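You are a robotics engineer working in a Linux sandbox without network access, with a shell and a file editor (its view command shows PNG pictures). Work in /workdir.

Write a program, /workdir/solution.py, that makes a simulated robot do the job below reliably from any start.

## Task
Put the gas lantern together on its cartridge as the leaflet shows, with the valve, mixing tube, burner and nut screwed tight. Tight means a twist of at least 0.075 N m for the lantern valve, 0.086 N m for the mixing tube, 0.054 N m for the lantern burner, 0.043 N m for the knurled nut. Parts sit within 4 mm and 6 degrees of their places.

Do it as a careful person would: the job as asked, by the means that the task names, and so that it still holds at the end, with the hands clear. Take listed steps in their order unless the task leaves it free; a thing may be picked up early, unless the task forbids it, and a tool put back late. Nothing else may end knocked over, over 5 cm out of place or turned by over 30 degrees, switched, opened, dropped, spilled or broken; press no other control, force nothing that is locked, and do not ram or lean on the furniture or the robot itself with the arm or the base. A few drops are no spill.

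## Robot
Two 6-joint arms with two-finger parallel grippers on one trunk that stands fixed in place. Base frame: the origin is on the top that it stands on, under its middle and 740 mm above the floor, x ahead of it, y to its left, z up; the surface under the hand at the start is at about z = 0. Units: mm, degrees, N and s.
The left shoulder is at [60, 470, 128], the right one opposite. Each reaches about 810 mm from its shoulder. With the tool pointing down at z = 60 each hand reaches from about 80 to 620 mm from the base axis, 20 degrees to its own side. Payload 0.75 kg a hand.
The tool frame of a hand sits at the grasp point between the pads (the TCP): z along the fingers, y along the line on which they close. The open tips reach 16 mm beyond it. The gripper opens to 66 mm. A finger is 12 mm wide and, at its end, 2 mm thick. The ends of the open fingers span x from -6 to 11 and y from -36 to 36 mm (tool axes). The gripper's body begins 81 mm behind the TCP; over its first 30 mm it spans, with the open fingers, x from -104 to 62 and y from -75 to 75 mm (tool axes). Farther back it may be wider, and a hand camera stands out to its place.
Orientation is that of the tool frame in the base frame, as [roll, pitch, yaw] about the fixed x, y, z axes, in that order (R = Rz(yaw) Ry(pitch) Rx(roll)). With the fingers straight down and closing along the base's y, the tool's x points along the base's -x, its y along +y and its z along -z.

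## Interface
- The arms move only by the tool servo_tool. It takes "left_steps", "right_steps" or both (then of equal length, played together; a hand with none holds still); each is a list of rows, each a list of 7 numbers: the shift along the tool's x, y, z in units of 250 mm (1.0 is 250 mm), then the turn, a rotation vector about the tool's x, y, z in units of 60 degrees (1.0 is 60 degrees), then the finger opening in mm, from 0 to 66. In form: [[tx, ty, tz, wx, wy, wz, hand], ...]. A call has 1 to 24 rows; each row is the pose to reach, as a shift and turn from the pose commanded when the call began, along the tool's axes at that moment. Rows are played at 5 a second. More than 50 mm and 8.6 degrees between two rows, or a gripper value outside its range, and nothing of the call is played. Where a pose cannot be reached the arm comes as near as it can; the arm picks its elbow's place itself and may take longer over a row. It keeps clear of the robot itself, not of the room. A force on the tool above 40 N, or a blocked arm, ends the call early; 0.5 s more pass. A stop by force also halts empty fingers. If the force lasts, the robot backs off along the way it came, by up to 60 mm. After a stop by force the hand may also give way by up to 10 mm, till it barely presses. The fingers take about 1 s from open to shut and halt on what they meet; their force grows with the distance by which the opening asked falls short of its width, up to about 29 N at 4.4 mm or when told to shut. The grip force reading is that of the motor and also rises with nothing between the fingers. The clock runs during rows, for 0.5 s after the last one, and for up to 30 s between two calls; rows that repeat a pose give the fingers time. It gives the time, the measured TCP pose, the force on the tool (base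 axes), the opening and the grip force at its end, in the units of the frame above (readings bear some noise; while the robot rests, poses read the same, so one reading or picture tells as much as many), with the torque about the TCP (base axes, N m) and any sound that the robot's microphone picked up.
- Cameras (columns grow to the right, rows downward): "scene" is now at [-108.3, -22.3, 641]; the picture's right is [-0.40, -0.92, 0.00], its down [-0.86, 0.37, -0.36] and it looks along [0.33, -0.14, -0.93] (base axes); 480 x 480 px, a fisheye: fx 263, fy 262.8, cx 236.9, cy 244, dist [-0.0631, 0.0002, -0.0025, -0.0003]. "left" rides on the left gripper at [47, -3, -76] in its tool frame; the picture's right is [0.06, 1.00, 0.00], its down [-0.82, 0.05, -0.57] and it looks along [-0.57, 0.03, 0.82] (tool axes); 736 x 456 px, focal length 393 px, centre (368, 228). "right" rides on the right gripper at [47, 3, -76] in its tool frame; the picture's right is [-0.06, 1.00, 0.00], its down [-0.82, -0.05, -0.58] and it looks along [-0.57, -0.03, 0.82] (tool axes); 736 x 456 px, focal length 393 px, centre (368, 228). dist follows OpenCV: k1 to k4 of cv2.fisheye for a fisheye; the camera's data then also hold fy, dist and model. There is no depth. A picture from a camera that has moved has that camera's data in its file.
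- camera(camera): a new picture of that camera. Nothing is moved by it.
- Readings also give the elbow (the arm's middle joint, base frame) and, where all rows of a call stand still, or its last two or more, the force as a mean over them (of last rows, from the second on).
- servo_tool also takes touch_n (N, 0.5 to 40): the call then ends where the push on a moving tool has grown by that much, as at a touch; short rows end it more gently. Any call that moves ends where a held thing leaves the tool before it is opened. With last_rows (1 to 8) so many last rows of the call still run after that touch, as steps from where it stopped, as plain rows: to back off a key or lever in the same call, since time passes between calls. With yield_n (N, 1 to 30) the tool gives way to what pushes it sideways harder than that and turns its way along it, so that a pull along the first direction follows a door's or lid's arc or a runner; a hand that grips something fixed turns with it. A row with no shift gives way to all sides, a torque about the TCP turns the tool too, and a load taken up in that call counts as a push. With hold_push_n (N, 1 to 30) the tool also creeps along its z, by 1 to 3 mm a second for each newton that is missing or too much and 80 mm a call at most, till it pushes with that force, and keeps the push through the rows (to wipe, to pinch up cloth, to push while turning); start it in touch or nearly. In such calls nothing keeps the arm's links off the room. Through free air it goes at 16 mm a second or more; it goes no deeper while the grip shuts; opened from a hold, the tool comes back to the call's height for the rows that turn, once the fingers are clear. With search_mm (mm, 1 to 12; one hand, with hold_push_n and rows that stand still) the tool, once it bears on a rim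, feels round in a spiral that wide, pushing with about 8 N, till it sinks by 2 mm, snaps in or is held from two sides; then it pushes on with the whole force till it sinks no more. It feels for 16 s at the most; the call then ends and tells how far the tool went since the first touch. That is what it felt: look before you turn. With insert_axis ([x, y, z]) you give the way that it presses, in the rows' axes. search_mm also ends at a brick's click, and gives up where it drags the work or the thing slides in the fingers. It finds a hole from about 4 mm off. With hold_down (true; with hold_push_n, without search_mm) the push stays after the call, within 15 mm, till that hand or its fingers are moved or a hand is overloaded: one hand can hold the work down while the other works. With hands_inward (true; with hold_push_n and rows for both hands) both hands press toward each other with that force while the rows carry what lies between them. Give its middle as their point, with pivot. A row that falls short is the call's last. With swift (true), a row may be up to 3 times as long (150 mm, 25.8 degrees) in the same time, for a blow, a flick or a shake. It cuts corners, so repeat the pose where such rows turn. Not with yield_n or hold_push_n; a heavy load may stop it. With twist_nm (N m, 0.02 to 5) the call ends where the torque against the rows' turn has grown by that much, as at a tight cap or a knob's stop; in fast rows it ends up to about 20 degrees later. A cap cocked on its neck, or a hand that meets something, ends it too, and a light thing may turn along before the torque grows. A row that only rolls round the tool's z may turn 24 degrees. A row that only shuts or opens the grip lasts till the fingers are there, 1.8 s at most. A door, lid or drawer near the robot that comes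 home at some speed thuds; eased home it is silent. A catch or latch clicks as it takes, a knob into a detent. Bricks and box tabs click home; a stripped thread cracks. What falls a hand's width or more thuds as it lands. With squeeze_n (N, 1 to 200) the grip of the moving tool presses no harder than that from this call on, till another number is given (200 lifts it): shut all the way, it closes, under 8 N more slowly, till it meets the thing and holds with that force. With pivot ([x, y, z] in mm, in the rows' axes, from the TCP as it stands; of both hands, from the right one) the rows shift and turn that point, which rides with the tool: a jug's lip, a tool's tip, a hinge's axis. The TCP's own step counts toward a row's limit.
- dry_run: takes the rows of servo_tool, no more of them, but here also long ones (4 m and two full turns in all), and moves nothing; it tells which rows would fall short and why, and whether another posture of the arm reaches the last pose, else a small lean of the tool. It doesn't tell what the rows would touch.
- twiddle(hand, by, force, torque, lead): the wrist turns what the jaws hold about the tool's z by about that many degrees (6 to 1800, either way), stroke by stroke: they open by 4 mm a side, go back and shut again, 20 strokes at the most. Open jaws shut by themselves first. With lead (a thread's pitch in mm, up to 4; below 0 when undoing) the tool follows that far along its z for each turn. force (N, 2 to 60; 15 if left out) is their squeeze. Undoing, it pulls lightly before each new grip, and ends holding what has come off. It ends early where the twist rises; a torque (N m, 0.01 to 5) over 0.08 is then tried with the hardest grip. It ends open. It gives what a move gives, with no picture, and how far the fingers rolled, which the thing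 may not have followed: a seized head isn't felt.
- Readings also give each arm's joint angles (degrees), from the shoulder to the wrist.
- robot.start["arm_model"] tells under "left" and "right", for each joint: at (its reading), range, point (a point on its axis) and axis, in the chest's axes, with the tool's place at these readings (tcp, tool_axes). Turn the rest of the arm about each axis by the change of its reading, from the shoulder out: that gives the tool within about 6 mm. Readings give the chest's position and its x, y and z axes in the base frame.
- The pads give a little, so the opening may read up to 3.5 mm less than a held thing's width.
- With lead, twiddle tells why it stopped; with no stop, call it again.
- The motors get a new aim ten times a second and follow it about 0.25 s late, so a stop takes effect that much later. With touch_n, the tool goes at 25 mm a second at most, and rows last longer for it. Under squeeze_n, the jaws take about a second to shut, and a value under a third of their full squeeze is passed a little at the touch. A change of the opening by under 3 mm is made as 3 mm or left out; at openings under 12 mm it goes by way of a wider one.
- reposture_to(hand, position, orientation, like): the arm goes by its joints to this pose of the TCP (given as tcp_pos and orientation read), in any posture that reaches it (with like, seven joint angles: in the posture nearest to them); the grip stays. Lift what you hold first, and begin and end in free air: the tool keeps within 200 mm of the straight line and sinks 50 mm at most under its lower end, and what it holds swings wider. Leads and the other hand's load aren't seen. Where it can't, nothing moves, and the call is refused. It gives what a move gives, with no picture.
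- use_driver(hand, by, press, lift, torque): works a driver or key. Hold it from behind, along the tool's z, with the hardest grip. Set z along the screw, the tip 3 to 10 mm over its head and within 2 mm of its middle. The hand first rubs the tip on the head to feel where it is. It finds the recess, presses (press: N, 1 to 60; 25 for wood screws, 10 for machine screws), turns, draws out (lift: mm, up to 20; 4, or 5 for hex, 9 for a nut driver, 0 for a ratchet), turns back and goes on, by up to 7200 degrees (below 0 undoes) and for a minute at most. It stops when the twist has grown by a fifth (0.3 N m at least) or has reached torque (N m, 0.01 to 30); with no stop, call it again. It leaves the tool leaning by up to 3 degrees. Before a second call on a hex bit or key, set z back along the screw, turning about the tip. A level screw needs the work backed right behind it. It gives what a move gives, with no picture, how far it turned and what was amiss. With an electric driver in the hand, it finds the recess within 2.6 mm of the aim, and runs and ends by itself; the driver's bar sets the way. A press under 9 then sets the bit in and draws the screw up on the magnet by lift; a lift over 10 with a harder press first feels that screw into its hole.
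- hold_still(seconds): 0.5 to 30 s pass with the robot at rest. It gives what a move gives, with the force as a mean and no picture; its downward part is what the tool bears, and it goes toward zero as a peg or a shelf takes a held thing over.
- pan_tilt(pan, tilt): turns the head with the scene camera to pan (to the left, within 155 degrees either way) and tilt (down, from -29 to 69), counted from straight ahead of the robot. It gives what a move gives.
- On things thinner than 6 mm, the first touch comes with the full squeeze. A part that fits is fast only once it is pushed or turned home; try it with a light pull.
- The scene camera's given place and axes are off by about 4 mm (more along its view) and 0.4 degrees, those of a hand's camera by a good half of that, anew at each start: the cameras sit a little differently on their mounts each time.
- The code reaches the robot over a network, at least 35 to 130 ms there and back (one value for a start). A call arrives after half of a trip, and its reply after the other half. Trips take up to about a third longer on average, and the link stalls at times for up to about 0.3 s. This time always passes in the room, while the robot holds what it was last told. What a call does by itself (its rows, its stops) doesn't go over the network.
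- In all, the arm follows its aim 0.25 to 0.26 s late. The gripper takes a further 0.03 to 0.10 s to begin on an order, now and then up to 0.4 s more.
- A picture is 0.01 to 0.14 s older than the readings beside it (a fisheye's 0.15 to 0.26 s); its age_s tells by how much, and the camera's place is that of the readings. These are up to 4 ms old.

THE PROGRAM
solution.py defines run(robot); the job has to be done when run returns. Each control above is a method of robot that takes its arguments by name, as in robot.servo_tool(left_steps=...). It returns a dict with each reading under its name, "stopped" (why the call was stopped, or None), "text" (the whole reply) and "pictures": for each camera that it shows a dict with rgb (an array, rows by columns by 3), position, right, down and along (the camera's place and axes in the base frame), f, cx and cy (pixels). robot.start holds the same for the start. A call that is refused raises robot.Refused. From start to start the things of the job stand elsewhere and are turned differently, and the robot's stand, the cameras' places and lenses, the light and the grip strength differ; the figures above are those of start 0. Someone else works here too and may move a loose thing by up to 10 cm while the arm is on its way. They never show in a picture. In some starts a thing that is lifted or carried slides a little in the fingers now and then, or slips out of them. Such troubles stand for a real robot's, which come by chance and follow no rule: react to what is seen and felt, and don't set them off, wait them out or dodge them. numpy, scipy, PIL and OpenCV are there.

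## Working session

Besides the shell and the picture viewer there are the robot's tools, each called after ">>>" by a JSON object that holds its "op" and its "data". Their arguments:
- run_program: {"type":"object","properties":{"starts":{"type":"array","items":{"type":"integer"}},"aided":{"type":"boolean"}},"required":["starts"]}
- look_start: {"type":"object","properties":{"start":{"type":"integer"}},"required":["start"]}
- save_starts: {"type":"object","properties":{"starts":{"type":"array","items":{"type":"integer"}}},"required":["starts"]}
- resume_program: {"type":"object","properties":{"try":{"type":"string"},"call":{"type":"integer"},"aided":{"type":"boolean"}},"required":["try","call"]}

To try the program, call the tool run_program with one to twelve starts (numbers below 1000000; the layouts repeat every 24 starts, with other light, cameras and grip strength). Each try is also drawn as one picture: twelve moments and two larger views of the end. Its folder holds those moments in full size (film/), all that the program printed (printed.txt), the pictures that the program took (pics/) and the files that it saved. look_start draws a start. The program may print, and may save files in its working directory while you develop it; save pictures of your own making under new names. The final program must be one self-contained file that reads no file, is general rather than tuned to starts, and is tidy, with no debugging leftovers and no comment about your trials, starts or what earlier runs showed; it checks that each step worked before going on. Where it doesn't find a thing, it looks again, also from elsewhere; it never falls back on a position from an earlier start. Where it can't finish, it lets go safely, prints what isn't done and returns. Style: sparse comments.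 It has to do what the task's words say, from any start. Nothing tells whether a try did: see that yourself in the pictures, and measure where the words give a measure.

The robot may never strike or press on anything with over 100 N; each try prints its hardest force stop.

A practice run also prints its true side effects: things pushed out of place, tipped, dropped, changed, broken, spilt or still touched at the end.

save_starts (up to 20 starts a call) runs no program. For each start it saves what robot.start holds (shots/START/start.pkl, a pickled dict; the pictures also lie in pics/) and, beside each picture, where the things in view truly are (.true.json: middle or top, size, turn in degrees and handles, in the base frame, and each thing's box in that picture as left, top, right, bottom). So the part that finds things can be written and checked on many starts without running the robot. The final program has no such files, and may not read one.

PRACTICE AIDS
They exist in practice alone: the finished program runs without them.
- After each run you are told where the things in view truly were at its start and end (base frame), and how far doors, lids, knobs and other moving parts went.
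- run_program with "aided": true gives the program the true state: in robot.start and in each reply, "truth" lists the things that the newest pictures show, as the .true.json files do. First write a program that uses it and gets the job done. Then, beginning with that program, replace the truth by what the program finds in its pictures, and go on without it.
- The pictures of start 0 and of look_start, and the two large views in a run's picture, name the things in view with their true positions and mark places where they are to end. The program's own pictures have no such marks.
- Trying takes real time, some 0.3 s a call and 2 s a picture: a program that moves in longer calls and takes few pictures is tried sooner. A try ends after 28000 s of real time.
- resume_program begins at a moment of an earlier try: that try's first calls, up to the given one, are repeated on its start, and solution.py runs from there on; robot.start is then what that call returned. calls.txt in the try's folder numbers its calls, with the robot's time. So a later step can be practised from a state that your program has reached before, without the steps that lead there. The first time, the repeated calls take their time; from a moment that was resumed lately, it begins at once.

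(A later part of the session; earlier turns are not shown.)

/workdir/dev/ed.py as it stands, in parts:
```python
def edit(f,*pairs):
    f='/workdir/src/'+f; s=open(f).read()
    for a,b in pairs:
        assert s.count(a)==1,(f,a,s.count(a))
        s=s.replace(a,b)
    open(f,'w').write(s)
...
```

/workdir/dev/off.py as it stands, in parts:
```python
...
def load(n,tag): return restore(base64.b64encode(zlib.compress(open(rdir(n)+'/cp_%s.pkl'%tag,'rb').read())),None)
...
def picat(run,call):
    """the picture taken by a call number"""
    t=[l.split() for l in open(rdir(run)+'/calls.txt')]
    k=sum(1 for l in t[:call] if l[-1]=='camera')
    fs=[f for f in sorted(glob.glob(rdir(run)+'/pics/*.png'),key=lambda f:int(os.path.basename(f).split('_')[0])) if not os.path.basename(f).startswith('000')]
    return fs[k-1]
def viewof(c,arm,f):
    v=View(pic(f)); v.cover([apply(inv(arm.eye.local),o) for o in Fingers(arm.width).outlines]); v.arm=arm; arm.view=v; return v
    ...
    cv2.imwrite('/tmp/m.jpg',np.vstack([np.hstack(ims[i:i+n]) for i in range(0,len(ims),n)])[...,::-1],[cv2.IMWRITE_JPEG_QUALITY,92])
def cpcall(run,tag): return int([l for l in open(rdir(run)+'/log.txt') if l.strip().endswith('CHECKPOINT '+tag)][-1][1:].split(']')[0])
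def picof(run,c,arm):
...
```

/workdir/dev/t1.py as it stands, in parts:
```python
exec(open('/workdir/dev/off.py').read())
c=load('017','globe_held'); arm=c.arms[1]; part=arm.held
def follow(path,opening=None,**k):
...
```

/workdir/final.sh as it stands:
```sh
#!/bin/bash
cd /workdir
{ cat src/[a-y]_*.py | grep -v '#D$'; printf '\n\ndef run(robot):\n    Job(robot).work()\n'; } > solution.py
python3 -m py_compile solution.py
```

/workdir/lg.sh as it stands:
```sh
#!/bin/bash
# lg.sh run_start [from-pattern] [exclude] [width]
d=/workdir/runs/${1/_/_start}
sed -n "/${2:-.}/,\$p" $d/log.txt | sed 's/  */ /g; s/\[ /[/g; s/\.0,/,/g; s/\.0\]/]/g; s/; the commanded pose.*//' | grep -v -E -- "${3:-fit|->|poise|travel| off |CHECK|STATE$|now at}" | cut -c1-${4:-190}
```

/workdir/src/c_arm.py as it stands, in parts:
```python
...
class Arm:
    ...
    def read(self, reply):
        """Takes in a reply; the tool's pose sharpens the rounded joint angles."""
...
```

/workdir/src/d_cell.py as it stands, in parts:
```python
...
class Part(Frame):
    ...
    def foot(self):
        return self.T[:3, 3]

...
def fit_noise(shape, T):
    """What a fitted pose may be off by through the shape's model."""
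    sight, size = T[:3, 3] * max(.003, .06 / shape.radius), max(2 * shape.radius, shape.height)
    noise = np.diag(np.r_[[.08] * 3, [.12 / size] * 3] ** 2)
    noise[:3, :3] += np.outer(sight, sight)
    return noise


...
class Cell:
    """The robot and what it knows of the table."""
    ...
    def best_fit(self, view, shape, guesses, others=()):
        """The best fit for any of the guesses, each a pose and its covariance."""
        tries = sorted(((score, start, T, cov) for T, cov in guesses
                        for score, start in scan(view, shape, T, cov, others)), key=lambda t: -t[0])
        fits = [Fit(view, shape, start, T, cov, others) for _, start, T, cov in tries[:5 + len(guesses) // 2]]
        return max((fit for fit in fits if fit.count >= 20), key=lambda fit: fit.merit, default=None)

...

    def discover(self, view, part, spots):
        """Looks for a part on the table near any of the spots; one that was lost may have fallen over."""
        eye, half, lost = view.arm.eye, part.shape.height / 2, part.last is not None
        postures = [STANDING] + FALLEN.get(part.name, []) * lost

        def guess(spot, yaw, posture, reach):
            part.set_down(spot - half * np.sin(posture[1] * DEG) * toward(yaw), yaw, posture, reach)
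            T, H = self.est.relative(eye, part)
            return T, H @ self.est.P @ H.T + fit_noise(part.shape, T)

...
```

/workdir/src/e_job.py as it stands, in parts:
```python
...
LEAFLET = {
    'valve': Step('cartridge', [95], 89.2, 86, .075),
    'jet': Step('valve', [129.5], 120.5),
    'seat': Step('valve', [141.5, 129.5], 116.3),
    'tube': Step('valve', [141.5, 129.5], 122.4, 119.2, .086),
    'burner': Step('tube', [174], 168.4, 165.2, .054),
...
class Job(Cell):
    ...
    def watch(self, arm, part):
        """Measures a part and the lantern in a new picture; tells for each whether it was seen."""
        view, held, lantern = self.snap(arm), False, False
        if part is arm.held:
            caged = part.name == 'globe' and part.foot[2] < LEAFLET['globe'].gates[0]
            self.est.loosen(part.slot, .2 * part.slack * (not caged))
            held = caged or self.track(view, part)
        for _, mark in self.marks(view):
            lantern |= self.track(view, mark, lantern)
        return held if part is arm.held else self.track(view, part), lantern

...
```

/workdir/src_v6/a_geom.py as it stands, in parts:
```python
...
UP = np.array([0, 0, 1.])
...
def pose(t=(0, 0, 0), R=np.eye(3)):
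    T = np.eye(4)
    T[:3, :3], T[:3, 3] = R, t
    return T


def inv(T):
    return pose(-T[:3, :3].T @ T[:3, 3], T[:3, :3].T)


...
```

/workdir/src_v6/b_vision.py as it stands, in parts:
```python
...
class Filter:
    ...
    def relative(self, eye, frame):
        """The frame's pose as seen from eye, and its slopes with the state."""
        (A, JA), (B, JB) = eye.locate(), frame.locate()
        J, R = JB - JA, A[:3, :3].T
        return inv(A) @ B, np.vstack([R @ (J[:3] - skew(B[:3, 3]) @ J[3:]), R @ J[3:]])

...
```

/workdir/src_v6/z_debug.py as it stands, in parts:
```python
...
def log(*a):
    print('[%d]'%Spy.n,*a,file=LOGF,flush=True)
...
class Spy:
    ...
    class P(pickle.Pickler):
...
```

```bash
cd /workdir && cat > dev/t10.py <<'EOF'
exec(open('/workdir/dev/off.py').read())
import re
for d in sorted(glob.glob('/workdir/runs/038_*')+glob.glob('/workdir/runs/043_*')+glob.glob('/workdir/runs/047_*')):
    run=os.path.basename(d).replace('_start','_')
    if not os.path.exists(d+'/cp_globe_held.pkl'): continue
    c=load(run,'globe_held')
    n0=Spy.n; arm=[a for a in c.arms if a.held][0]; part=arm.held
    calls=[int(l.split()[0]) for l in open(d+'/calls.txt') if l.strip().endswith('camera')]
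    L=open(d+'/log.txt').read()
    end=min(int(m) for m in re.findall(r'\[(\d+)\] rests',L) if int(m)>n0)
    row=[]
    for n in [n for n in calls if n0<=n<=end][3:10]:
        v=viewof(c,arm,picat(run,n))
        T,H=c.est.relative(arm.eye,part); noise=fit_noise(part.shape,T)
        cov,slack=H@c.est.P@H.T+noise,H[:,part.slot]@part.slack
        near,far=(_best(c,v,part.shape,[(T@pose(z*UP),cov+slack@slack.T) for z in zs]) for zs in ([0],[5,-5,-9,-13]))
        row.append('%d %.1f:%.2f|%.1f:%.2f%s'%(n,(inv(T)@near.T)[2,3],near.score,(inv(T)@far.T)[2,3],far.score,'*' if far.score>near.score+.06 else ''))
    print(run,'  '.join(row),flush=True)
EOF
python3 dev/t10.py 2>&1 | tail -100
```

```text
038_25 453 0.0:0.39|2.9:0.29  460 0.3:0.34|0.0:0.35  467 -0.1:0.40|-0.4:0.30  471 0.1:0.39|5.3:0.25
038_26 490 -1.0:0.37|-0.8:0.36  496 -0.7:0.41|-0.7:0.35
038_28 475 -0.4:0.33|4.5:0.26  480 -0.2:0.29|-0.7:0.29
038_30 493 -0.2:0.35|-0.4:0.32  499 0.0:0.36|-0.6:0.31
038_31 614 0.0:0.35|-0.4:0.30  620 0.0:0.34|-0.1:0.35
038_34 515 0.2:0.61|2.9:0.40  519 0.1:0.57|7.8:0.41
038_37 457 -0.3:0.47|-0.2:0.43  461 -0.3:0.42|4.2:0.30
038_42 494 -0.1:0.42|-0.3:0.35  501 -0.1:0.43|-0.2:0.37  506 -0.1:0.42|4.8:0.30
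043_32 438 -0.1:0.40|-0.0:0.47*  442 -0.0:0.36|4.6:0.29
043_33 618 -0.3:0.38|2.3:0.26  621 -0.0:0.35|4.6:0.25
043_35 447 -0.0:0.31|4.8:0.26  451 0.0:0.31|2.8:0.26
043_38 450 -0.0:0.48|1.4:0.35  455 -0.1:0.42|4.9:0.31
043_39 445 0.0:0.37|4.4:0.25  448 -0.0:0.38|-0.2:0.35
043_40 501 -0.1:0.44|-0.2:0.45  504 -0.2:0.41|2.4:0.33
043_41 492 0.0:0.49|1.1:0.39  496 0.1:0.38|-0.1:0.40
043_43 500 -3.6:0.42|-3.6:0.37  506 -3.3:0.35|-3.3:0.35  511 -3.4:0.39|-3.6:0.35
043_44 557 -2.7:0.37|-2.7:0.37  564 -2.7:0.37|-2.7:0.37  570 -2.7:0.34|-2.7:0.34
043_45 461 -0.2:0.42|-0.8:0.32  467 -0.1:0.38|-13.4:0.29
047_36 476 0.0:0.42|-0.0:0.41  481 0.2:0.40|0.0:0.40
047_44 467 -0.7:0.30|-1.4:0.36  473 -1.3:0.39|-1.3:0.38
047_46 560 -0.8:0.27|-0.5:0.29  563 -0.7:0.27|-0.5:0.32
047_47 503 0.1:0.37|1.0:0.28  509 0.1:0.33|-0.5:0.26
047_48 458 2.2:0.24|-10.0:0.33*  465 -0.8:0.22|-9.6:0.32*  472 -0.7:0.22|-9.8:0.31*  479 -1.0:0.20|-9.9:0.28*  486 -1.1:0.22|-9.8:0.30*  493 2.2:0.21|-9.9:0.28*  500 -0.9:0.22|-9.8:0.31*
047_49 504 -0.2:0.41|4.3:0.31  508 -0.2:0.41|4.6:0.30
047_50 489 0.0:0.44|-0.1:0.38  493 0.0:0.39|5.2:0.30
047_51 466 0.0:0.44|-1.6:0.34  472 -0.0:0.39|-15.5:0.28
047_52 554 0.0:0.39|-1.3:0.28  561 3.2:0.22|-5.8:0.31*  565 3.2:0.23|-5.8:0.32*  572 0.4:0.21|-5.6:0.35*  579 0.3:0.21|-5.6:0.36*  585 3.2:0.24|-5.6:0.38*  592 0.9:0.23|-5.5:0.31*
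047_53 484 -0.1:0.44|-0.2:0.41  489 0.0:0.35|-0.0:0.37
047_54 511 -0.1:0.35|-0.0:0.34  517 -0.0:0.30|0.1:0.33
047_55 544 -0.0:0.36|3.6:0.22  547 -0.0:0.32|5.1:0.21
```

```bash
cd /workdir && cat > /tmp/e2.py <<'EOF'
exec(open('dev/ed.py').read())
edit('d_cell.py',
("""    def discover(self, view, part, spots):
""","""    def follow_slide(self, view, part):
        \"\"\"Finds how far a held glass has slid along its axis; its rim shows that, its sides do not.\"\"\"
        T, H = self.est.relative(view.arm.eye, part)
        slack = H[:, part.slot] @ part.slack
        cov = H @ self.est.P @ H.T + fit_noise(part.shape, T) + slack @ slack.T
        fits = [self.best_fit(view, part.shape, [(T @ pose(z * UP), cov)]) for z in (0, 5, -5, -9, -13, -17)]
        if all(fits):
            best = max(fits, key=lambda fit: fit.score + .05 * (fit is fits[0]))
            slide = (inv(T) @ best.T)[2, 3]
            if best.score > .27 and abs(slide) > 2:
                log('   SLIDE', slide)  #D
                part.rest = part.rest @ pose(slide * UP)

    def discover(self, view, part, spots):
"""))
edit('e_job.py',
("""        if part is arm.held:
            caged = part.name == 'globe' and part.foot[2] < LEAFLET['globe'].gates[0]
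""","""        if part is arm.held:
            if part.name == 'globe':
                self.follow_slide(view, part)
            caged = part.name == 'globe' and part.foot[2] < LEAFLET['globe'].gates[0]
"""))
EOF
python3 /tmp/e2.py && cat > dev/t10.py <<'EOF'
exec(open('/workdir/dev/off.py').read())
import re
Cell.best_fit=_best
for d in sorted(glob.glob('/workdir/runs/03[5-8]_*')+glob.glob('/workdir/runs/043_*')+glob.glob('/workdir/runs/047_*')):
    run=os.path.basename(d).replace('_start','_')
    if not os.path.exists(d+'/cp_globe_held.pkl'): continue
    try: c=load(run,'globe_held')
    except Exception as e: print(run,e); continue
    n0=Spy.n; arm=[a for a in c.arms if a.held][0]; part=arm.held
    calls=[int(l.split()[0]) for l in open(d+'/calls.txt') if l.strip().endswith('camera')]
    L=open(d+'/log.txt').read()
    ends=[int(m) for m in re.findall(r'\[(\d+)\] rests',L) if int(m)>n0]
    if not ends: continue
    row=[]; R0=part.rest.copy()
    for n in [n for n in calls if n0<n<=ends[0]][:12]:
        v=viewof(c,arm,picat(run,n))
        c.follow_slide(v,part); row.append('%.1f'%(inv(R0)@part.rest)[2,3])
    print(run,' '.join(row),flush=True)
EOF
python3 dev/t10.py 2>&1 | tail -100
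```

```text
038_25 0.0 0.0 0.0 0.0 0.0 0.0
038_26 0.0 0.0 0.0 0.0
038_28 0.0 0.0 0.0 0.0
038_30 0.0 0.0 0.0 0.0
038_31 0.0 0.0 0.0 0.0
038_34 0.0 0.0 0.0 0.0
038_37 0.0 0.0 0.0 0.0
038_42 0.0 0.0 0.0 0.0 0.0
043_32 0.0 0.0 0.0 0.0
043_33 0.0 0.0 0.0 0.0
043_35 0.0 0.0 0.0 0.0
043_38 0.0 0.0 0.0 0.0
043_39 0.0 0.0 0.0 0.0
043_40 0.0 0.0 0.0 0.0
043_41 0.0 0.0 0.0 0.0
043_43 0.0 0.0 -3.6 -3.6 -3.6
043_44 -2.5 -2.5 -2.5 -2.5 -2.5
043_45 0.0 0.0 0.0 0.0
047_36 0.0 0.0 0.0 0.0
047_44 0.0 0.0 0.0 0.0
047_46 0.0 0.0 0.0 0.0
047_47 0.0 0.0 0.0 0.0
047_48 -9.2 -9.2 -9.2 -9.2 -9.2 -9.2 -9.2 -9.2 -9.2 -9.2 -9.2 -9.2
047_49 0.0 0.0 0.0 0.0
047_50 0.0 0.0 0.0 0.0
047_51 0.0 0.0 0.0 0.0
047_52 0.0 0.0 0.0 -5.8 -5.8 -5.8 -5.8 -5.8 -5.8 -5.8 -5.8 -5.8
047_53 0.0 0.0 0.0 0.0
047_54 0.0 0.0 0.0 0.0
047_55 0.0 0.0 0.0 0.0
```

```bash
cd /workdir && ./lg.sh 047_52 'plan mantle' 'poise|travel| off |CHECK|STATE$|now at|fit|->' 170 | sed -n 1,32p; echo; ./lg.sh 047_46 'plan shield' 'poise|travel| off |CHECK|STATE$|now at|fit|->' 170 | sed -n 1,70p
```

```text
[386] plan mantle 40.5 left [15. -73.9 -76.3] 
[391] hover miss [-1.95 -1.7 0.97]
[394] down miss [-0.7 -1.08 1.24]
[401] closed [-0.12 0.53 -0.28] width 27.6
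[403] REPLY servo_tool stopped in row 5 (left hand): the held thing left the tool
[403] TROUBLE mantle stopped in row 5 (left hand): the held thing left the tool
[404] truth T([196, 180] z[0, 30] y-77.0 t180 @404) T([179, 0] z[0, 95] y-89.0 t0 @404)
[411] plan mantle 37.5 left [15. -64.25 -76.32] 
[415] hover miss [-0.31 -0.54 1.47]
[416] down miss [0.91 -1.59 1.21]
[420] closed [-1.2 -0.05 -0.29] width 26.9
[423] held [3.91 0.06 25.81] [-10.59 -0.36] width 26.9 T([190, 188] z[36, 66] y-78.0 t180 @423)
[423] vantage 1.14 [-9.22 37.89 0. ] 0
[425] vantage True True foot [-8.99 39.15 273.12] lag1 0.2 q6 -1.2 Mz 0.02 w 26.9 in [3.91 0.08 25.72] [-10.32 -0.43] T([162, 38] z[270, 303] y-90.0 t176 @425)
[431] gate foot [0.28 -2.64 251.34] lag1 -0.0 q6 -1.3 Mz -0.01 w 26.9
[432] TROUBLE mantle it slid in the fingers < assemble mount lower w [26.9, 30.1]
[433] truth T([171, -3] z[247, 284] y-92.0 t168 @433) T([179, 0] z[0, 95] y-89.0 t0 @433)
[434] vantage 1.14 [-9.22 37.89 0. ] 0
[436] vantage False True foot [-9.54 38.36 279.35] lag1 -2.0 q6 -1.4 Mz 0.0 w 26.9 in [3.96 0.13 25.62] [-10.27 -0.52] T([161, 38] z[275, 311] y-92.0 t169 @436)
[436] TROUBLE mantle it is not seen in the hand < assemble mount lower w [26.9, 30.1]
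[437] truth T([161, 38] z[275, 311] y-92.0 t169 @437) T([179, 0] z[0, 95] y-89.0 t0 @437)
[454] plan mantle 32.6 left [30. -64.31 -76.32] 
[458] hover miss [0.36 -0.3 -0.17]
[459] down miss [0.48 -2.03 0.83]
[466] closed [-1.4 0.03 -0.83] width 26.9
[469] held [7.84 0.15 26.42] [-26.36 -0.46] width 26.9 T([187, 192] z[34, 64] y-79.0 t180 @469)
[469] vantage 0.96 [-19.87 81.62 0. ] 0
[471] vantage True True foot [-20.86 82.45 271.59] lag1 0.4 q6 -1.4 Mz -0.02 w 26.9 in [7.8 0.2 26.62] [-26.41 -0.56] T([150, 82] z[271, 303] y-91.0 t176 @471)
[476] gate foot [0.56 -2.07 251.11] lag1 0.1 q6 -1.3 Mz -0.04 w 26.9
[480] rests foot [0.08 -0.73 183.96] lag1 0.3 q6 -1.8 Mz -0.01 w 26.9
[484] inspect [-0.45 -0.15 0.98] [-0.28 -0.24] T([170, 0] z[184, 214] y-91.0 t180 @484) T([179, 0] z[0, 95] y-89.0 t0 @484)
[484] plan guard 29.5 left [45. -88.8 -76.26] 

[568] plan shield 40.8 right [15. 78.45 76.94] 
[572] hover miss [-0.8 1.6 2.64]
[573] down miss [0.51 2.59 0.98]
[580] closed [0.02 0.41 -0.24] width 20.7
[583] held [3.81 -0.01 22.02] [-14.9 0.1] width 20.7 T([126, -148] z[35, 50] y-112.0 t0 @583)
[583] vantage 1.05 [-57.42 3.07 0. ] 0
[584] REPLY servo_tool stopped in row 10 (right hand): the held thing left the tool
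[584] TROUBLE shield stopped in row 10 (right hand): the held thing left the tool
[585] truth T([118, -128] z[0, 14] y-119.0 t0 @585) T([179, 3] z[0, 95] y-90.0 t0 @585)
[592] plan shield 36.2 right [15. 65.25 76.97] 
[596] hover miss [0.74 2.24 4.9 ]
[597] down miss [1.07 1.86 2.39]
[603] closed [-0.58 -0.42 -0.15] width 20.9
[606] held [2.92 -0.05 22.63] [-14.42 0.23] width 20.9 T([116, -136] z[33, 48] y-119.0 t0 @606)
[606] vantage 1.07 [-57.42 3.04 0. ] 0
[608] vantage True True foot [-58.87 2.67 273.64] lag1 -0.3 q6 5.7 Mz -0.03 w 20.9 in [2.96 -0.06 22.63] [-14.58 0.48] T([112, 6] z[273, 288] y-108.0 t0 @608)
[615] gate foot [-0.39 0.79 253.29] lag1 0.3 q6 -1.8 Mz 0.0 w 20.9
[619] rests foot [0.24 -0.4 219.57] lag1 0.3 q6 -2.2 Mz 0.02 w 20.9
[623] inspect [0.18 -0.31 0.3 ] [-0.17 -0.05] T([171, 2] z[219, 233] y-108.0 t0 @623) T([179, 3] z[0, 95] y-90.0 t0 @623)
[623] plan hood 36.5 right [15. 48.38 76.95] 
[627] hover miss [-0.94 1.08 0.64]
[628] down miss [0.18 1.85 1.52]
[635] closed [-1.42 0.35 1.11] width 34.5
[638] held [5.72 -0.21 33.08] [-15.01 0.57] width 34.5 T([41, -276] z[36, 62] y-91.0 t0 @638)
[638] vantage 0.83 [-116.93 6.22 0. ] 0
[640] vantage True True foot [-117.6 5.24 271.05] lag1 0.1 q6 13.0 Mz 0.02 w 34.0 in [6.42 -0.05 35.32] [-16.84 0.06] T([54, 10] z[269, 298] y-60.0 t2 @640)
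[646] gate foot [0.59 2.89 250.58] lag1 -0.0 q6 -1.9 Mz 0.03 w 33.8
[650] rests foot [-0.84 0.46 224.12] lag1 0.2 q6 -1.5 Mz 0.0 w 33.8
[654] inspect [-0.62 0.3 0.04] [-0.13 -0.12] T([170, 3] z[224, 249] y-59.0 t0 @654) T([179, 3] z[0, 95] y-90.0 t0 @654)
[654] plan nut 34.8 right [15. 65.22 76.97] 
[658] hover miss [-0.15 0.22 -2.1 ]
[659] down miss [-0.86 -1.94 -0.96]
[666] closed [0.34 -0.05 -0.01] width 25.1
[668] REPLY servo_tool stopped in row 5 (right hand): the held thing left the tool
[668] TROUBLE nut stopped in row 5 (right hand): the held thing left the tool
[669] truth T([153, -267] z[0, 20] y-104.0 t0 @669) T([179, 3] z[0, 95] y-90.0 t0 @669)
[676] plan nut 31.8 right [15. 65.13 76.97] 
[680] hover miss [1.09 0.9 0.43]
[681] down miss [0.41 1.18 1.96]
[688] closed [0.69 -1.3 1.55] width 24.8
[691] held [3.58 -0.06 25.1 ] [-15.07 0.16] width 24.8 T([152, -274] z[34, 54] y-103.0 t0 @691)
[691] vantage 0.97 [37.59 -73.89 0. ] 0
[693] vantage True True foot [37.59 -74.34 274.73] lag1 0.2 q6 -9.8 Mz 0.05 w 24.8 in [3.57 -0.06 25.15] [-15.13 0.36] T([208, -71] z[274, 294] y-91.0 t0 @693)
[701] gate foot [-0.9 0.07 256.08] lag1 0.1 q6 -1.6 Mz 0.0 w 24.8
[703] rests foot [-0.67 -0.12 255.93] lag1 0.2 q6 -1.6 Mz -0.03 w 24.8
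[711] hover miss [-0.15 1.14 -1.4 ]
[712] down miss [-0.56 3.18 3.39]
[716] closed [0.66 -2.53 2.83] width 24.8
[718] stroke lag -0.34 foot [1.6 -5.55 250.81] lag1 0.2 q6 -149.7 Mz 0.04 w 24.8
[720] turned 0.42 of 6.7 free
[730] closed [0.32 -1.34 -0.85] width 25.3
[733] stroke lag -0.10 foot [0.4 -2.24 247.36] lag1 0.1 q6 -149.9 Mz 0.03 w 24.4
[735] turned 1.30 of 6.7 free
[745] closed [-0.3 1.64 2.31] width 25.3
[748] stroke lag -0.32 foot [-0.54 -0.58 253.06] lag1 -0.3 q6 -149.7 Mz 0.02 w 25.3
[750] turned 2.18 of 6.7 free
[760] regrip -5.455114990223024
[765] closed [-0. -1.05 -1.79] width 24.8
[768] stroke lag -0.17 foot [-0.55 -0.57 252.92] lag1 0.2 q6 -149.8 Mz 0.06 w 24.8
[770] turned 3.07 of 6.7 free
[776] closed [-0.51 -0.36 0.75] width 25.1
[779] stroke lag -0.39 foot [-0.23 -0.94 252.32] lag1 0.0 q6 -149.6 Mz 0.02 w 25.1
[781] turned 3.95 of 6.7 free
[788] closed [-0.98 0.46 -3.25] width 25.1
[791] stroke lag -0.34 foot [-0.1 -1.09 251.5 ] lag1 -0.7 q6 -149.7 Mz 0.0 w 25.1
[793] turned 4.83 of 6.7 free
[799] closed [-0.4 0.86 2.5 ] width 25.1
[802] stroke lag -0.30 foot [-0.78 -0.56 250.99] lag1 -0.3 q6 -149.7 Mz -0.01 w 24.8
[804] turned 5.71 of 6.7 free
[811] closed [0.11 -0.32 -0.46] width 25.3
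```

```bash
cd /workdir && grep -A1 -H 'TROUBLE.*left the tool' runs/0[2-4]*/log.txt | grep -v '^--' | paste - - | sed -E 's/runs\/([0-9]+)_start([0-9]+)\/log.txt:\[([0-9]+)\] TROUBLE (\w+).*< (.*) w .*truth (T\([^)]*\)).*/\1_\2 \3 \4 | \5 | \6/' | sed 's/assemble mount //' | cut -c1-170; echo; grep -H 'inspect.*t1[0-9][0-9] @' runs/*/log.txt | cut -c1-150
```

```text
023_2 191 seat | lower travel follow send | T([109.0, 180.0] z[0.0, 15.0] y-35.0 t0 @192)
023_21 50 valve | lower travel follow send | T([56.0, 192.0] z[-6.0, 35.0] y-157.0 t90 @51)
runs/024_start7/log.txt:[181] TROUBLE globe stopped in row 5 (right hand): the held thing left the tool; the commanded pose is now the measured one	runs/024_start7/log.tx
027_10 558 nut | lower travel go follow send | T([327.0, -7.0] z[0.0, 20.0] y44.0 t0 @559)
029_10 223 seat | assemble m topple take glide follow send | T([282.0, -345.0] z[0.0, 15.0] y125.0 t0 @224)
029_21 74 valve | assemble m topple take glide follow send | T([34.0, 214.0] z[-6.0, 35.0] y-167.0 t90 @75)
029_9 577 hood | assemble m mount take glide follow send | T([61.0, -306.0] z[0.0, 25.0] y-117.0 t0 @578)
031_16 195 tube | lower travel go follow send | T([121.0, 121.0] z[-3.0, 31.0] y-72.0 t90 @196)
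031_16 508 shield | lower travel go follow send | T([82.0, 57.0] z[-2.0, 18.0] y97.0 t176 @509)
034_23 526 nut | lower travel go follow send | T([71.0, -141.0] z[-4.0, 31.0] y-84.0 t90 @527)
034_27 545 shield | take glide follow send | T([115.0, -135.0] z[0.0, 14.0] y-87.0 t0 @546)
038_42 420 guard | take glide follow send | T([212.0, -112.0] z[0.0, 72.0] y-100.0 t0 @421)
043_33 161 valve | screw stroke roll | T([161.0, 0.0] z[86.0, 130.0] y-53.0 t0 @162)
043_36 419 guard | lower travel go follow send | T([339.0, -53.0] z[-6.0, 83.0] y-98.0 t90 @420)
043_41 381 mantle | take glide follow send | T([227.0, 305.0] z[0.0, 30.0] y-62.0 t0 @382)
043_43 423 guard | lower travel go follow send | T([350.0, -148.0] z[0.0, 72.0] y-117.0 t0 @424)
044_36 419 guard | lower travel go follow send | T([433.0, -88.0] z[0.0, 72.0] y-78.0 t0 @420)
044_36 546 hood | take glide follow send | T([47.0, -308.0] z[0.0, 25.0] y-68.0 t0 @547)
046_39 792 globe | take glide follow send | T([236.0, -308.0] z[0.0, 100.0] y-86.0 t0 @793)
047_46 584 shield | lower travel go follow send | T([118.0, -128.0] z[0.0, 14.0] y-119.0 t0 @585)
047_46 668 nut | take glide follow send | T([153.0, -267.0] z[0.0, 20.0] y-104.0 t0 @669)
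047_52 403 mantle | take glide follow send | T([196.0, 180.0] z[0.0, 30.0] y-77.0 t180 @404)

runs/029_start8/log.txt:[545] inspect [1.12 0.59 0.65] [-0.03  0.01] T([171.0, 49.0] z[119.0, 219.0] y-22.0 t180 @545) T([179.0, 48.0] z[0.0, 95.0] y-
runs/047_start52/log.txt:[484] inspect [-0.45 -0.15  0.98] [-0.28 -0.24] T([170.0, 0.0] z[184.0, 214.0] y-91.0 t180 @484) T([179.0, 0.0] z[0.0, 95.0] 
```

View /workdir/runs/047_start52/film.png

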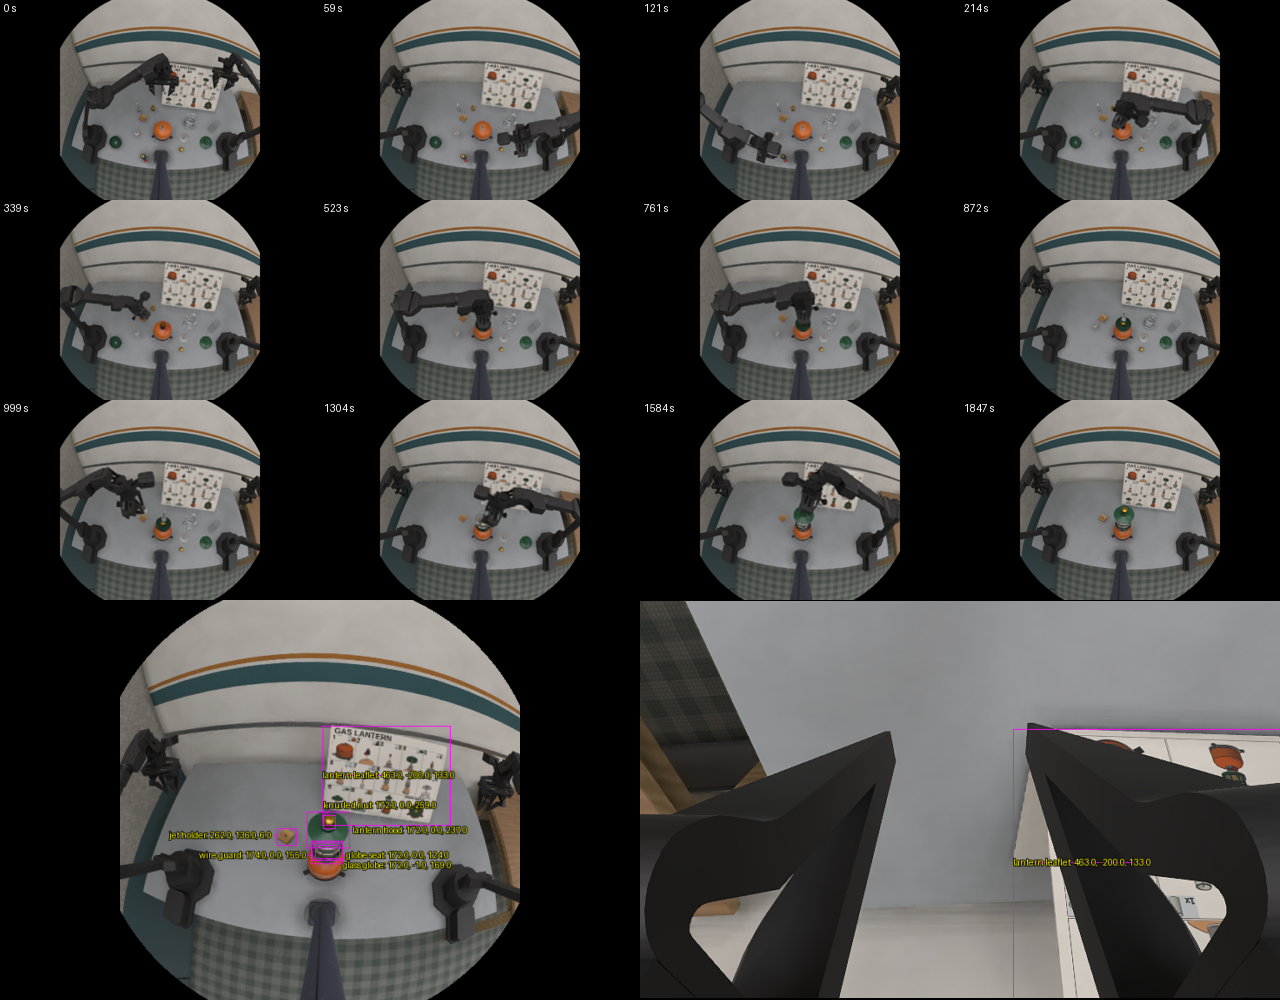

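```bash
cd /workdir && ./final.sh && grep -c . solution.py && grep -n 'log(\|checkpoint\|show(\|tru(' solution.py
```

```text
1501
290:        r, g, b = np.log(self.smooth[self.pixel(self.project(X))] + 8).T
435:    grey = np.log(view.smooth.mean(2) + 8) - table[0]
```

>>> {"op": "run_program", "data": {"starts": [104,105,106,107]}}

```text
start 104: the program ran to its end; ended at 1517 s after 708 calls; force stops 0; side effects: none; picture: runs/048_start104/film.png
truly, at the start (base frame, mm): globe seat middle [38.0, 202.0, 8.0], turned -107.0 degrees; mesh mantle middle [64.0, 327.0, 15.0], turned -78.0 degrees; wire guard middle [265.0, -151.0, 36.0], turned -96.0 degrees; glass globe middle [266.0, -261.0, 50.0], turned -98.0 degrees; heat shield middle [150.0, -124.0, 7.0], turned -68.0 degrees; lantern hood middle [137.0, -272.0, 13.0], turned -54.0 degrees; lantern valve middle [9.0, 113.0, 22.0], turned -92.0 degrees; mixing tube middle [256.0, 216.0, 28.0], turned -123.0 degrees; lantern burner middle [284.0, 329.0, 47.0], turned -109.0 degrees; knurled nut middle [26.0, -160.0, 10.0], turned -88.0 degrees; lantern leaflet middle [454.0, -241.0, 133.0], turned -100.0 degrees; gas cartridge middle [178.0, 50.0, 48.0], turned -90.0 degrees; jet holder middle [165.0, 219.0, 6.0], turned -116.0 degrees
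truly, at the end (base frame, mm): globe seat middle [172.0, 52.0, 124.0], turned -97.0 degrees; wire guard middle [171.0, 51.0, 155.0], turned -92.0 degrees; glass globe middle [172.0, 52.0, 169.0], turned -70.0 degrees; lantern hood middle [171.0, 51.0, 237.0], turned -1.0 degrees; mixing tube middle [172.0, 52.0, 147.0], turned -166.0 degrees; knurled nut middle [172.0, 52.0, 259.0], turned -126.0 degrees; lantern leaflet middle [454.0, -241.0, 133.0], turned -100.0 degrees; jet holder middle [165.0, 220.0, 6.0], turned -116.0 degrees
mantle: it slid in the fingers
mantle: it is not seen in the hand
mantle: it is not seen in the hand
globe: it is not where it was
The lantern is put together.

start 105: the program ran to its end; ended at 1459 s after 702 calls; force stops 0; side effects: none; picture: runs/048_start105/film.png
truly, at the start (base frame, mm): globe seat middle [12.0, 289.0, 8.0], turned -102.0 degrees; mesh mantle middle [175.0, 280.0, 15.0], turned -113.0 degrees; wire guard middle [287.0, -207.0, 36.0], turned -75.0 degrees; glass globe middle [209.0, -350.0, 50.0], turned -111.0 degrees; heat shield middle [132.0, -132.0, 7.0], turned -63.0 degrees; lantern hood middle [66.0, -299.0, 13.0], turned -118.0 degrees; lantern valve middle [17.0, 85.0, 22.0], turned -62.0 degrees; mixing tube middle [249.0, 139.0, 28.0], turned -107.0 degrees; lantern burner middle [301.0, 293.0, 47.0], turned -76.0 degrees; knurled nut middle [24.0, -129.0, 10.0], turned -78.0 degrees; lantern leaflet middle [457.0, -283.0, 133.0], turned -89.0 degrees; gas cartridge middle [178.0, 0.0, 48.0], turned -90.0 degrees; jet holder middle [195.0, 213.0, 6.0], turned -113.0 degrees
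truly, at the end (base frame, mm): globe seat middle [173.0, 3.0, 124.0], turned -86.0 degrees; wire guard middle [174.0, 4.0, 155.0], turned 117.0 degrees; glass globe middle [173.0, 3.0, 169.0], turned -3.0 degrees; lantern hood middle [173.0, 3.0, 237.0], turned -26.0 degrees; knurled nut middle [173.0, 3.0, 259.0], turned -123.0 degrees; lantern leaflet middle [457.0, -283.0, 133.0], turned -89.0 degrees; jet holder middle [194.0, 214.0, 6.0], turned -113.0 degrees
valve: it is not where it was
guard: stopped in row 6 (left hand): the held thing left the tool; the commanded pose is now the measured one
The lantern is put together.

start 106: the program ran to its end; ended at 848 s after 396 calls; force stops 0; side effects: none; picture: runs/048_start106/film.png
truly, at the start (base frame, mm): globe seat middle [290.0, -355.0, 8.0], turned 128.0 degrees; mesh mantle middle [191.0, -416.0, 15.0], turned 66.0 degrees; wire guard middle [63.0, 116.0, 36.0], turned 81.0 degrees; glass globe middle [-5.0, 229.0, 50.0], turned 97.0 degrees; heat shield middle [217.0, 22.0, 7.0], turned 86.0 degrees; lantern hood middle [225.0, 190.0, 13.0], turned 122.0 degrees; lantern valve middle [232.0, -250.0, 22.0], turned 66.0 degrees; mixing tube middle [21.0, -286.0, 28.0], turned 104.0 degrees; lantern burner middle [-33.0, -268.0, 47.0], turned 114.0 degrees; knurled nut middle [322.0, -10.0, 10.0], turned 52.0 degrees
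truly, at the end (base frame, mm): gas jet middle [129.0, -100.0, 131.0], turned 29.0 degrees; globe seat middle [290.0, -355.0, 8.0], turned 128.0 degrees; mesh mantle middle [191.0, -416.0, 15.0], turned 66.0 degrees; wire guard middle [63.0, 116.0, 36.0], turned 81.0 degrees; glass globe middle [-5.0, 229.0, 50.0], turned 97.0 degrees; heat shield middle [217.0, 22.0, 7.0], turned 86.0 degrees; lantern hood middle [225.0, 190.0, 13.0], turned 122.0 degrees; lantern valve middle [138.0, -98.0, 108.0], turned 100.0 degrees; mixing tube middle [21.0, -286.0, 28.0], turned 104.0 degrees; lantern burner middle [-33.0, -268.0, 47.0], turned 114.0 degrees; knurled nut middle [322.0, -10.0, 10.0], turned 52.0 degrees; jet holder middle [27.0, -229.0, 6.0], turned 78.0 degrees; gas cartridge middle [121.0, -100.0, 48.0], turned 90.0 degrees
jet: it does not sit right
jet: it was not found
jet: the fingers did not get hold of it
jet: it was not found
jet: the fingers did not get hold of it
jet: it was not found
jet: the fingers did not get hold of it
jet: it was not found
jet: the fingers did not get hold of it
jet: it was not found
Not done: jet, seat, tube, burner, mantle, guard, globe, shield, hood, nut

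start 107: the program ran to its end; ended at 1414 s after 666 calls; force stops 0; side effects: none; picture: runs/048_start107/film.png
truly, at the start (base frame, mm): globe seat middle [92.0, 274.0, 8.0], turned -81.0 degrees; mesh mantle middle [180.0, 257.0, 15.0], turned -84.0 degrees; wire guard middle [253.0, -174.0, 36.0], turned -113.0 degrees; glass globe middle [233.0, -283.0, 50.0], turned -125.0 degrees; heat shield middle [142.0, -128.0, 7.0], turned -78.0 degrees; lantern hood middle [51.0, -299.0, 13.0], turned -107.0 degrees; lantern valve middle [40.0, 183.0, 22.0], turned -74.0 degrees; mixing tube middle [365.0, 68.0, 28.0], turned -62.0 degrees; lantern burner middle [201.0, 329.0, 47.0], turned -75.0 degrees; knurled nut middle [14.0, -129.0, 10.0], turned -113.0 degrees; lantern leaflet middle [457.0, -321.0, 133.0], turned -96.0 degrees; gas cartridge middle [178.0, 0.0, 48.0], turned -90.0 degrees; jet holder middle [201.0, 193.0, 6.0], turned -111.0 degrees
truly, at the end (base frame, mm): globe seat middle [171.0, 3.0, 124.0], turned -29.0 degrees; wire guard middle [170.0, 2.0, 155.0], turned -107.0 degrees; glass globe middle [171.0, 4.0, 169.0], turned -97.0 degrees; lantern hood middle [170.0, 4.0, 237.0], turned 121.0 degrees; knurled nut middle [171.0, 3.0, 259.0], turned -154.0 degrees; lantern leaflet middle [457.0, -321.0, 133.0], turned -96.0 degrees; jet holder middle [201.0, 193.0, 6.0], turned -111.0 degrees
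The lantern is put together.
```

```bash
cd /workdir && grep -n camera runs/048_start106/calls.txt | awk '{printf "%s ", $1}' | sed 's/[0-9]*://g'; echo; ls runs/048_start106/pics/*.png | xargs -n1 basename | tr '\n' ' '
```

```text
3 6 8 10 12 15 17 19 21 24 27 29 31 34 37 40 43 45 55 57 60 65 72 83 97 120 142 145 147 156 158 161 166 171 173 175 177 179 181 183 185 187 189 191 193 195 197 199 201 203 205 207 209 211 213 215 217 219 231 233 235 237 239 241 243 245 247 249 251 253 255 257 259 261 263 265 267 269 282 284 286 288 290 292 294 296 298 300 302 304 306 308 310 312 314 316 318 320 331 333 335 337 339 341 343 345 347 349 351 353 355 357 359 361 363 365 367 369 379 381 383 385 387 389 391 393 395 
000_left.png 000_right.png 000_scene.png 004_scene.png 008_left.png 010_left.png 013_left.png 015_left.png 019_right.png 022_right.png 025_right.png 027_right.png 031_left.png 035_right.png 038_right.png 041_right.png 045_left.png 049_right.png 053_left.png 057_right.png 059_right.png 071_right.png 074_right.png 077_right.png 083_right.png 091_right.png 105_right.png 121_right.png 148_right.png 172_right.png 175_right.png 177_right.png 187_right.png 189_right.png 192_right.png 198_right.png 203_right.png 205_right.png 208_right.png 210_right.png 212_scene.png 214_right.png 216_right.png 218_right.png 220_right.png 223_right.png 225_right.png 227_right.png 229_right.png 232_scene.png 234_right.png 236_right.png 238_right.png 240_right.png 242_right.png 244_right.png 247_right.png 249_right.png 251_right.png 253_right.png 255_right.png 268_scene.png 270_right.png 272_right.png 274_right.png 276_right.png 278_right.png 280_right.png 282_right.png 285_right.png 287_scene.png 289_right.png 291_right.png 293_right.png 295_right.png 297_right.png 299_right.png 301_right.png 304_right.png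 306_right.png 308_right.png 322_scene.png 324_right.png 326_right.png 328_right.png 330_right.png 332_right.png 334_right.png 336_right.png 338_right.png 341_scene.png 343_right.png 345_right.png 347_right.png 349_right.png 351_right.png 353_right.png 355_right.png 357_right.png 360_right.png 362_right.png 373_scene.png 375_right.png 377_right.png 379_right.png 381_right.png 383_right.png 385_right.png 387_right.png 389_right.png 391_scene.png 393_right.png 395_right.png 397_right.png 399_right.png 401_right.png 403_right.png 405_right.png 407_right.png 409_right.png 411_right.png 422_scene.png 424_right.png 426_right.png 428_right.png 430_right.png 432_right.png 434_right.png 436_right.png 438_right.png 
```

View /workdir/runs/048_start106/film.png

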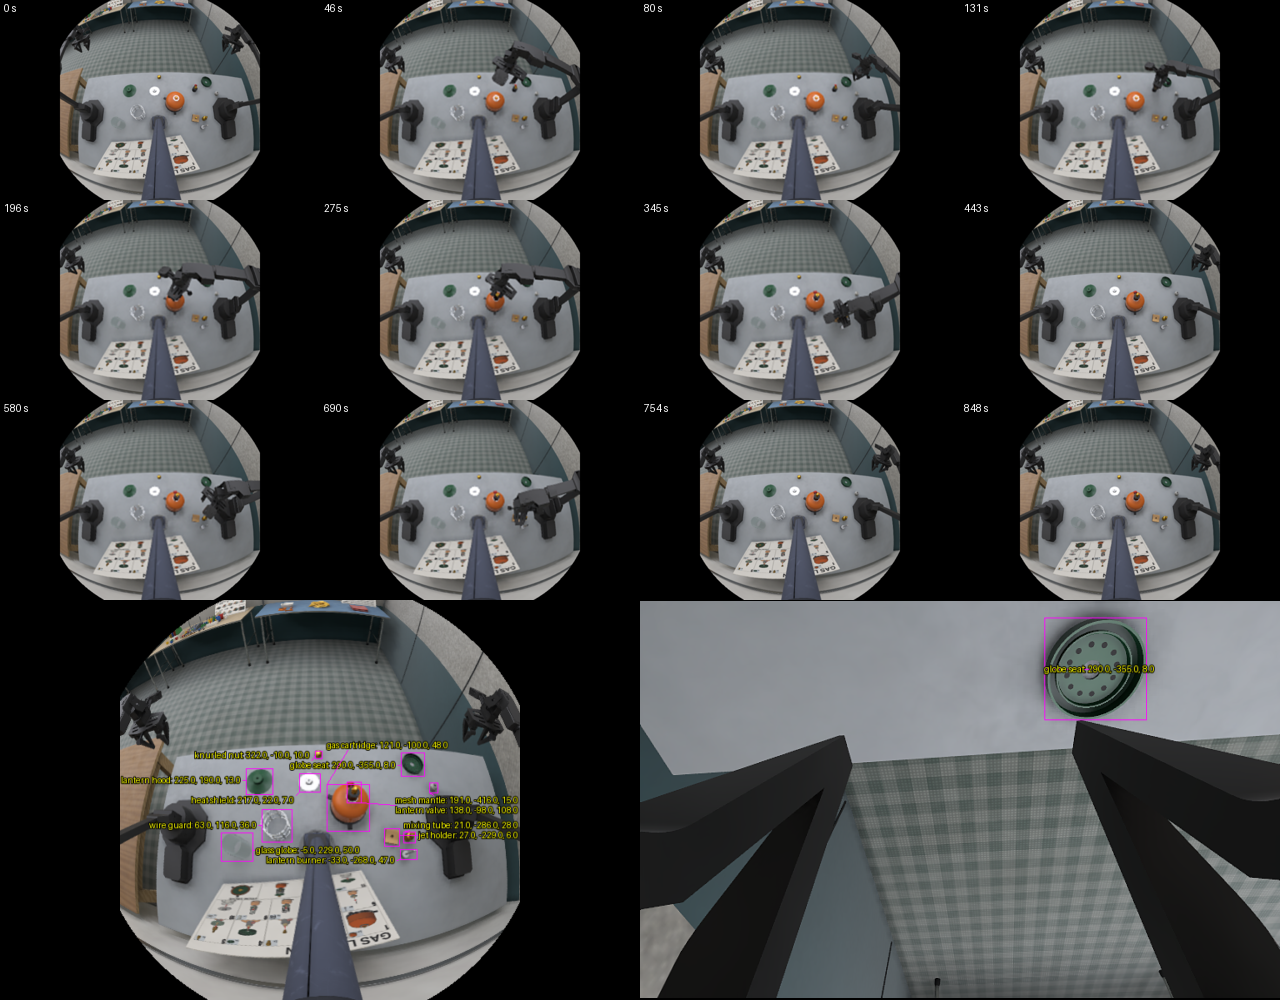

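```bash
cd /workdir/runs/048_start106/pics && python3 -c "
import cv2,numpy as np
ims=[cv2.imread(n+'_right.png') for n in ('203','205','208','210')]
cv2.imwrite('/tmp/m.jpg',np.vstack([np.hstack(ims[:2]),np.hstack(ims[2:])]),[1,95])"
```

```text
(no output)
```

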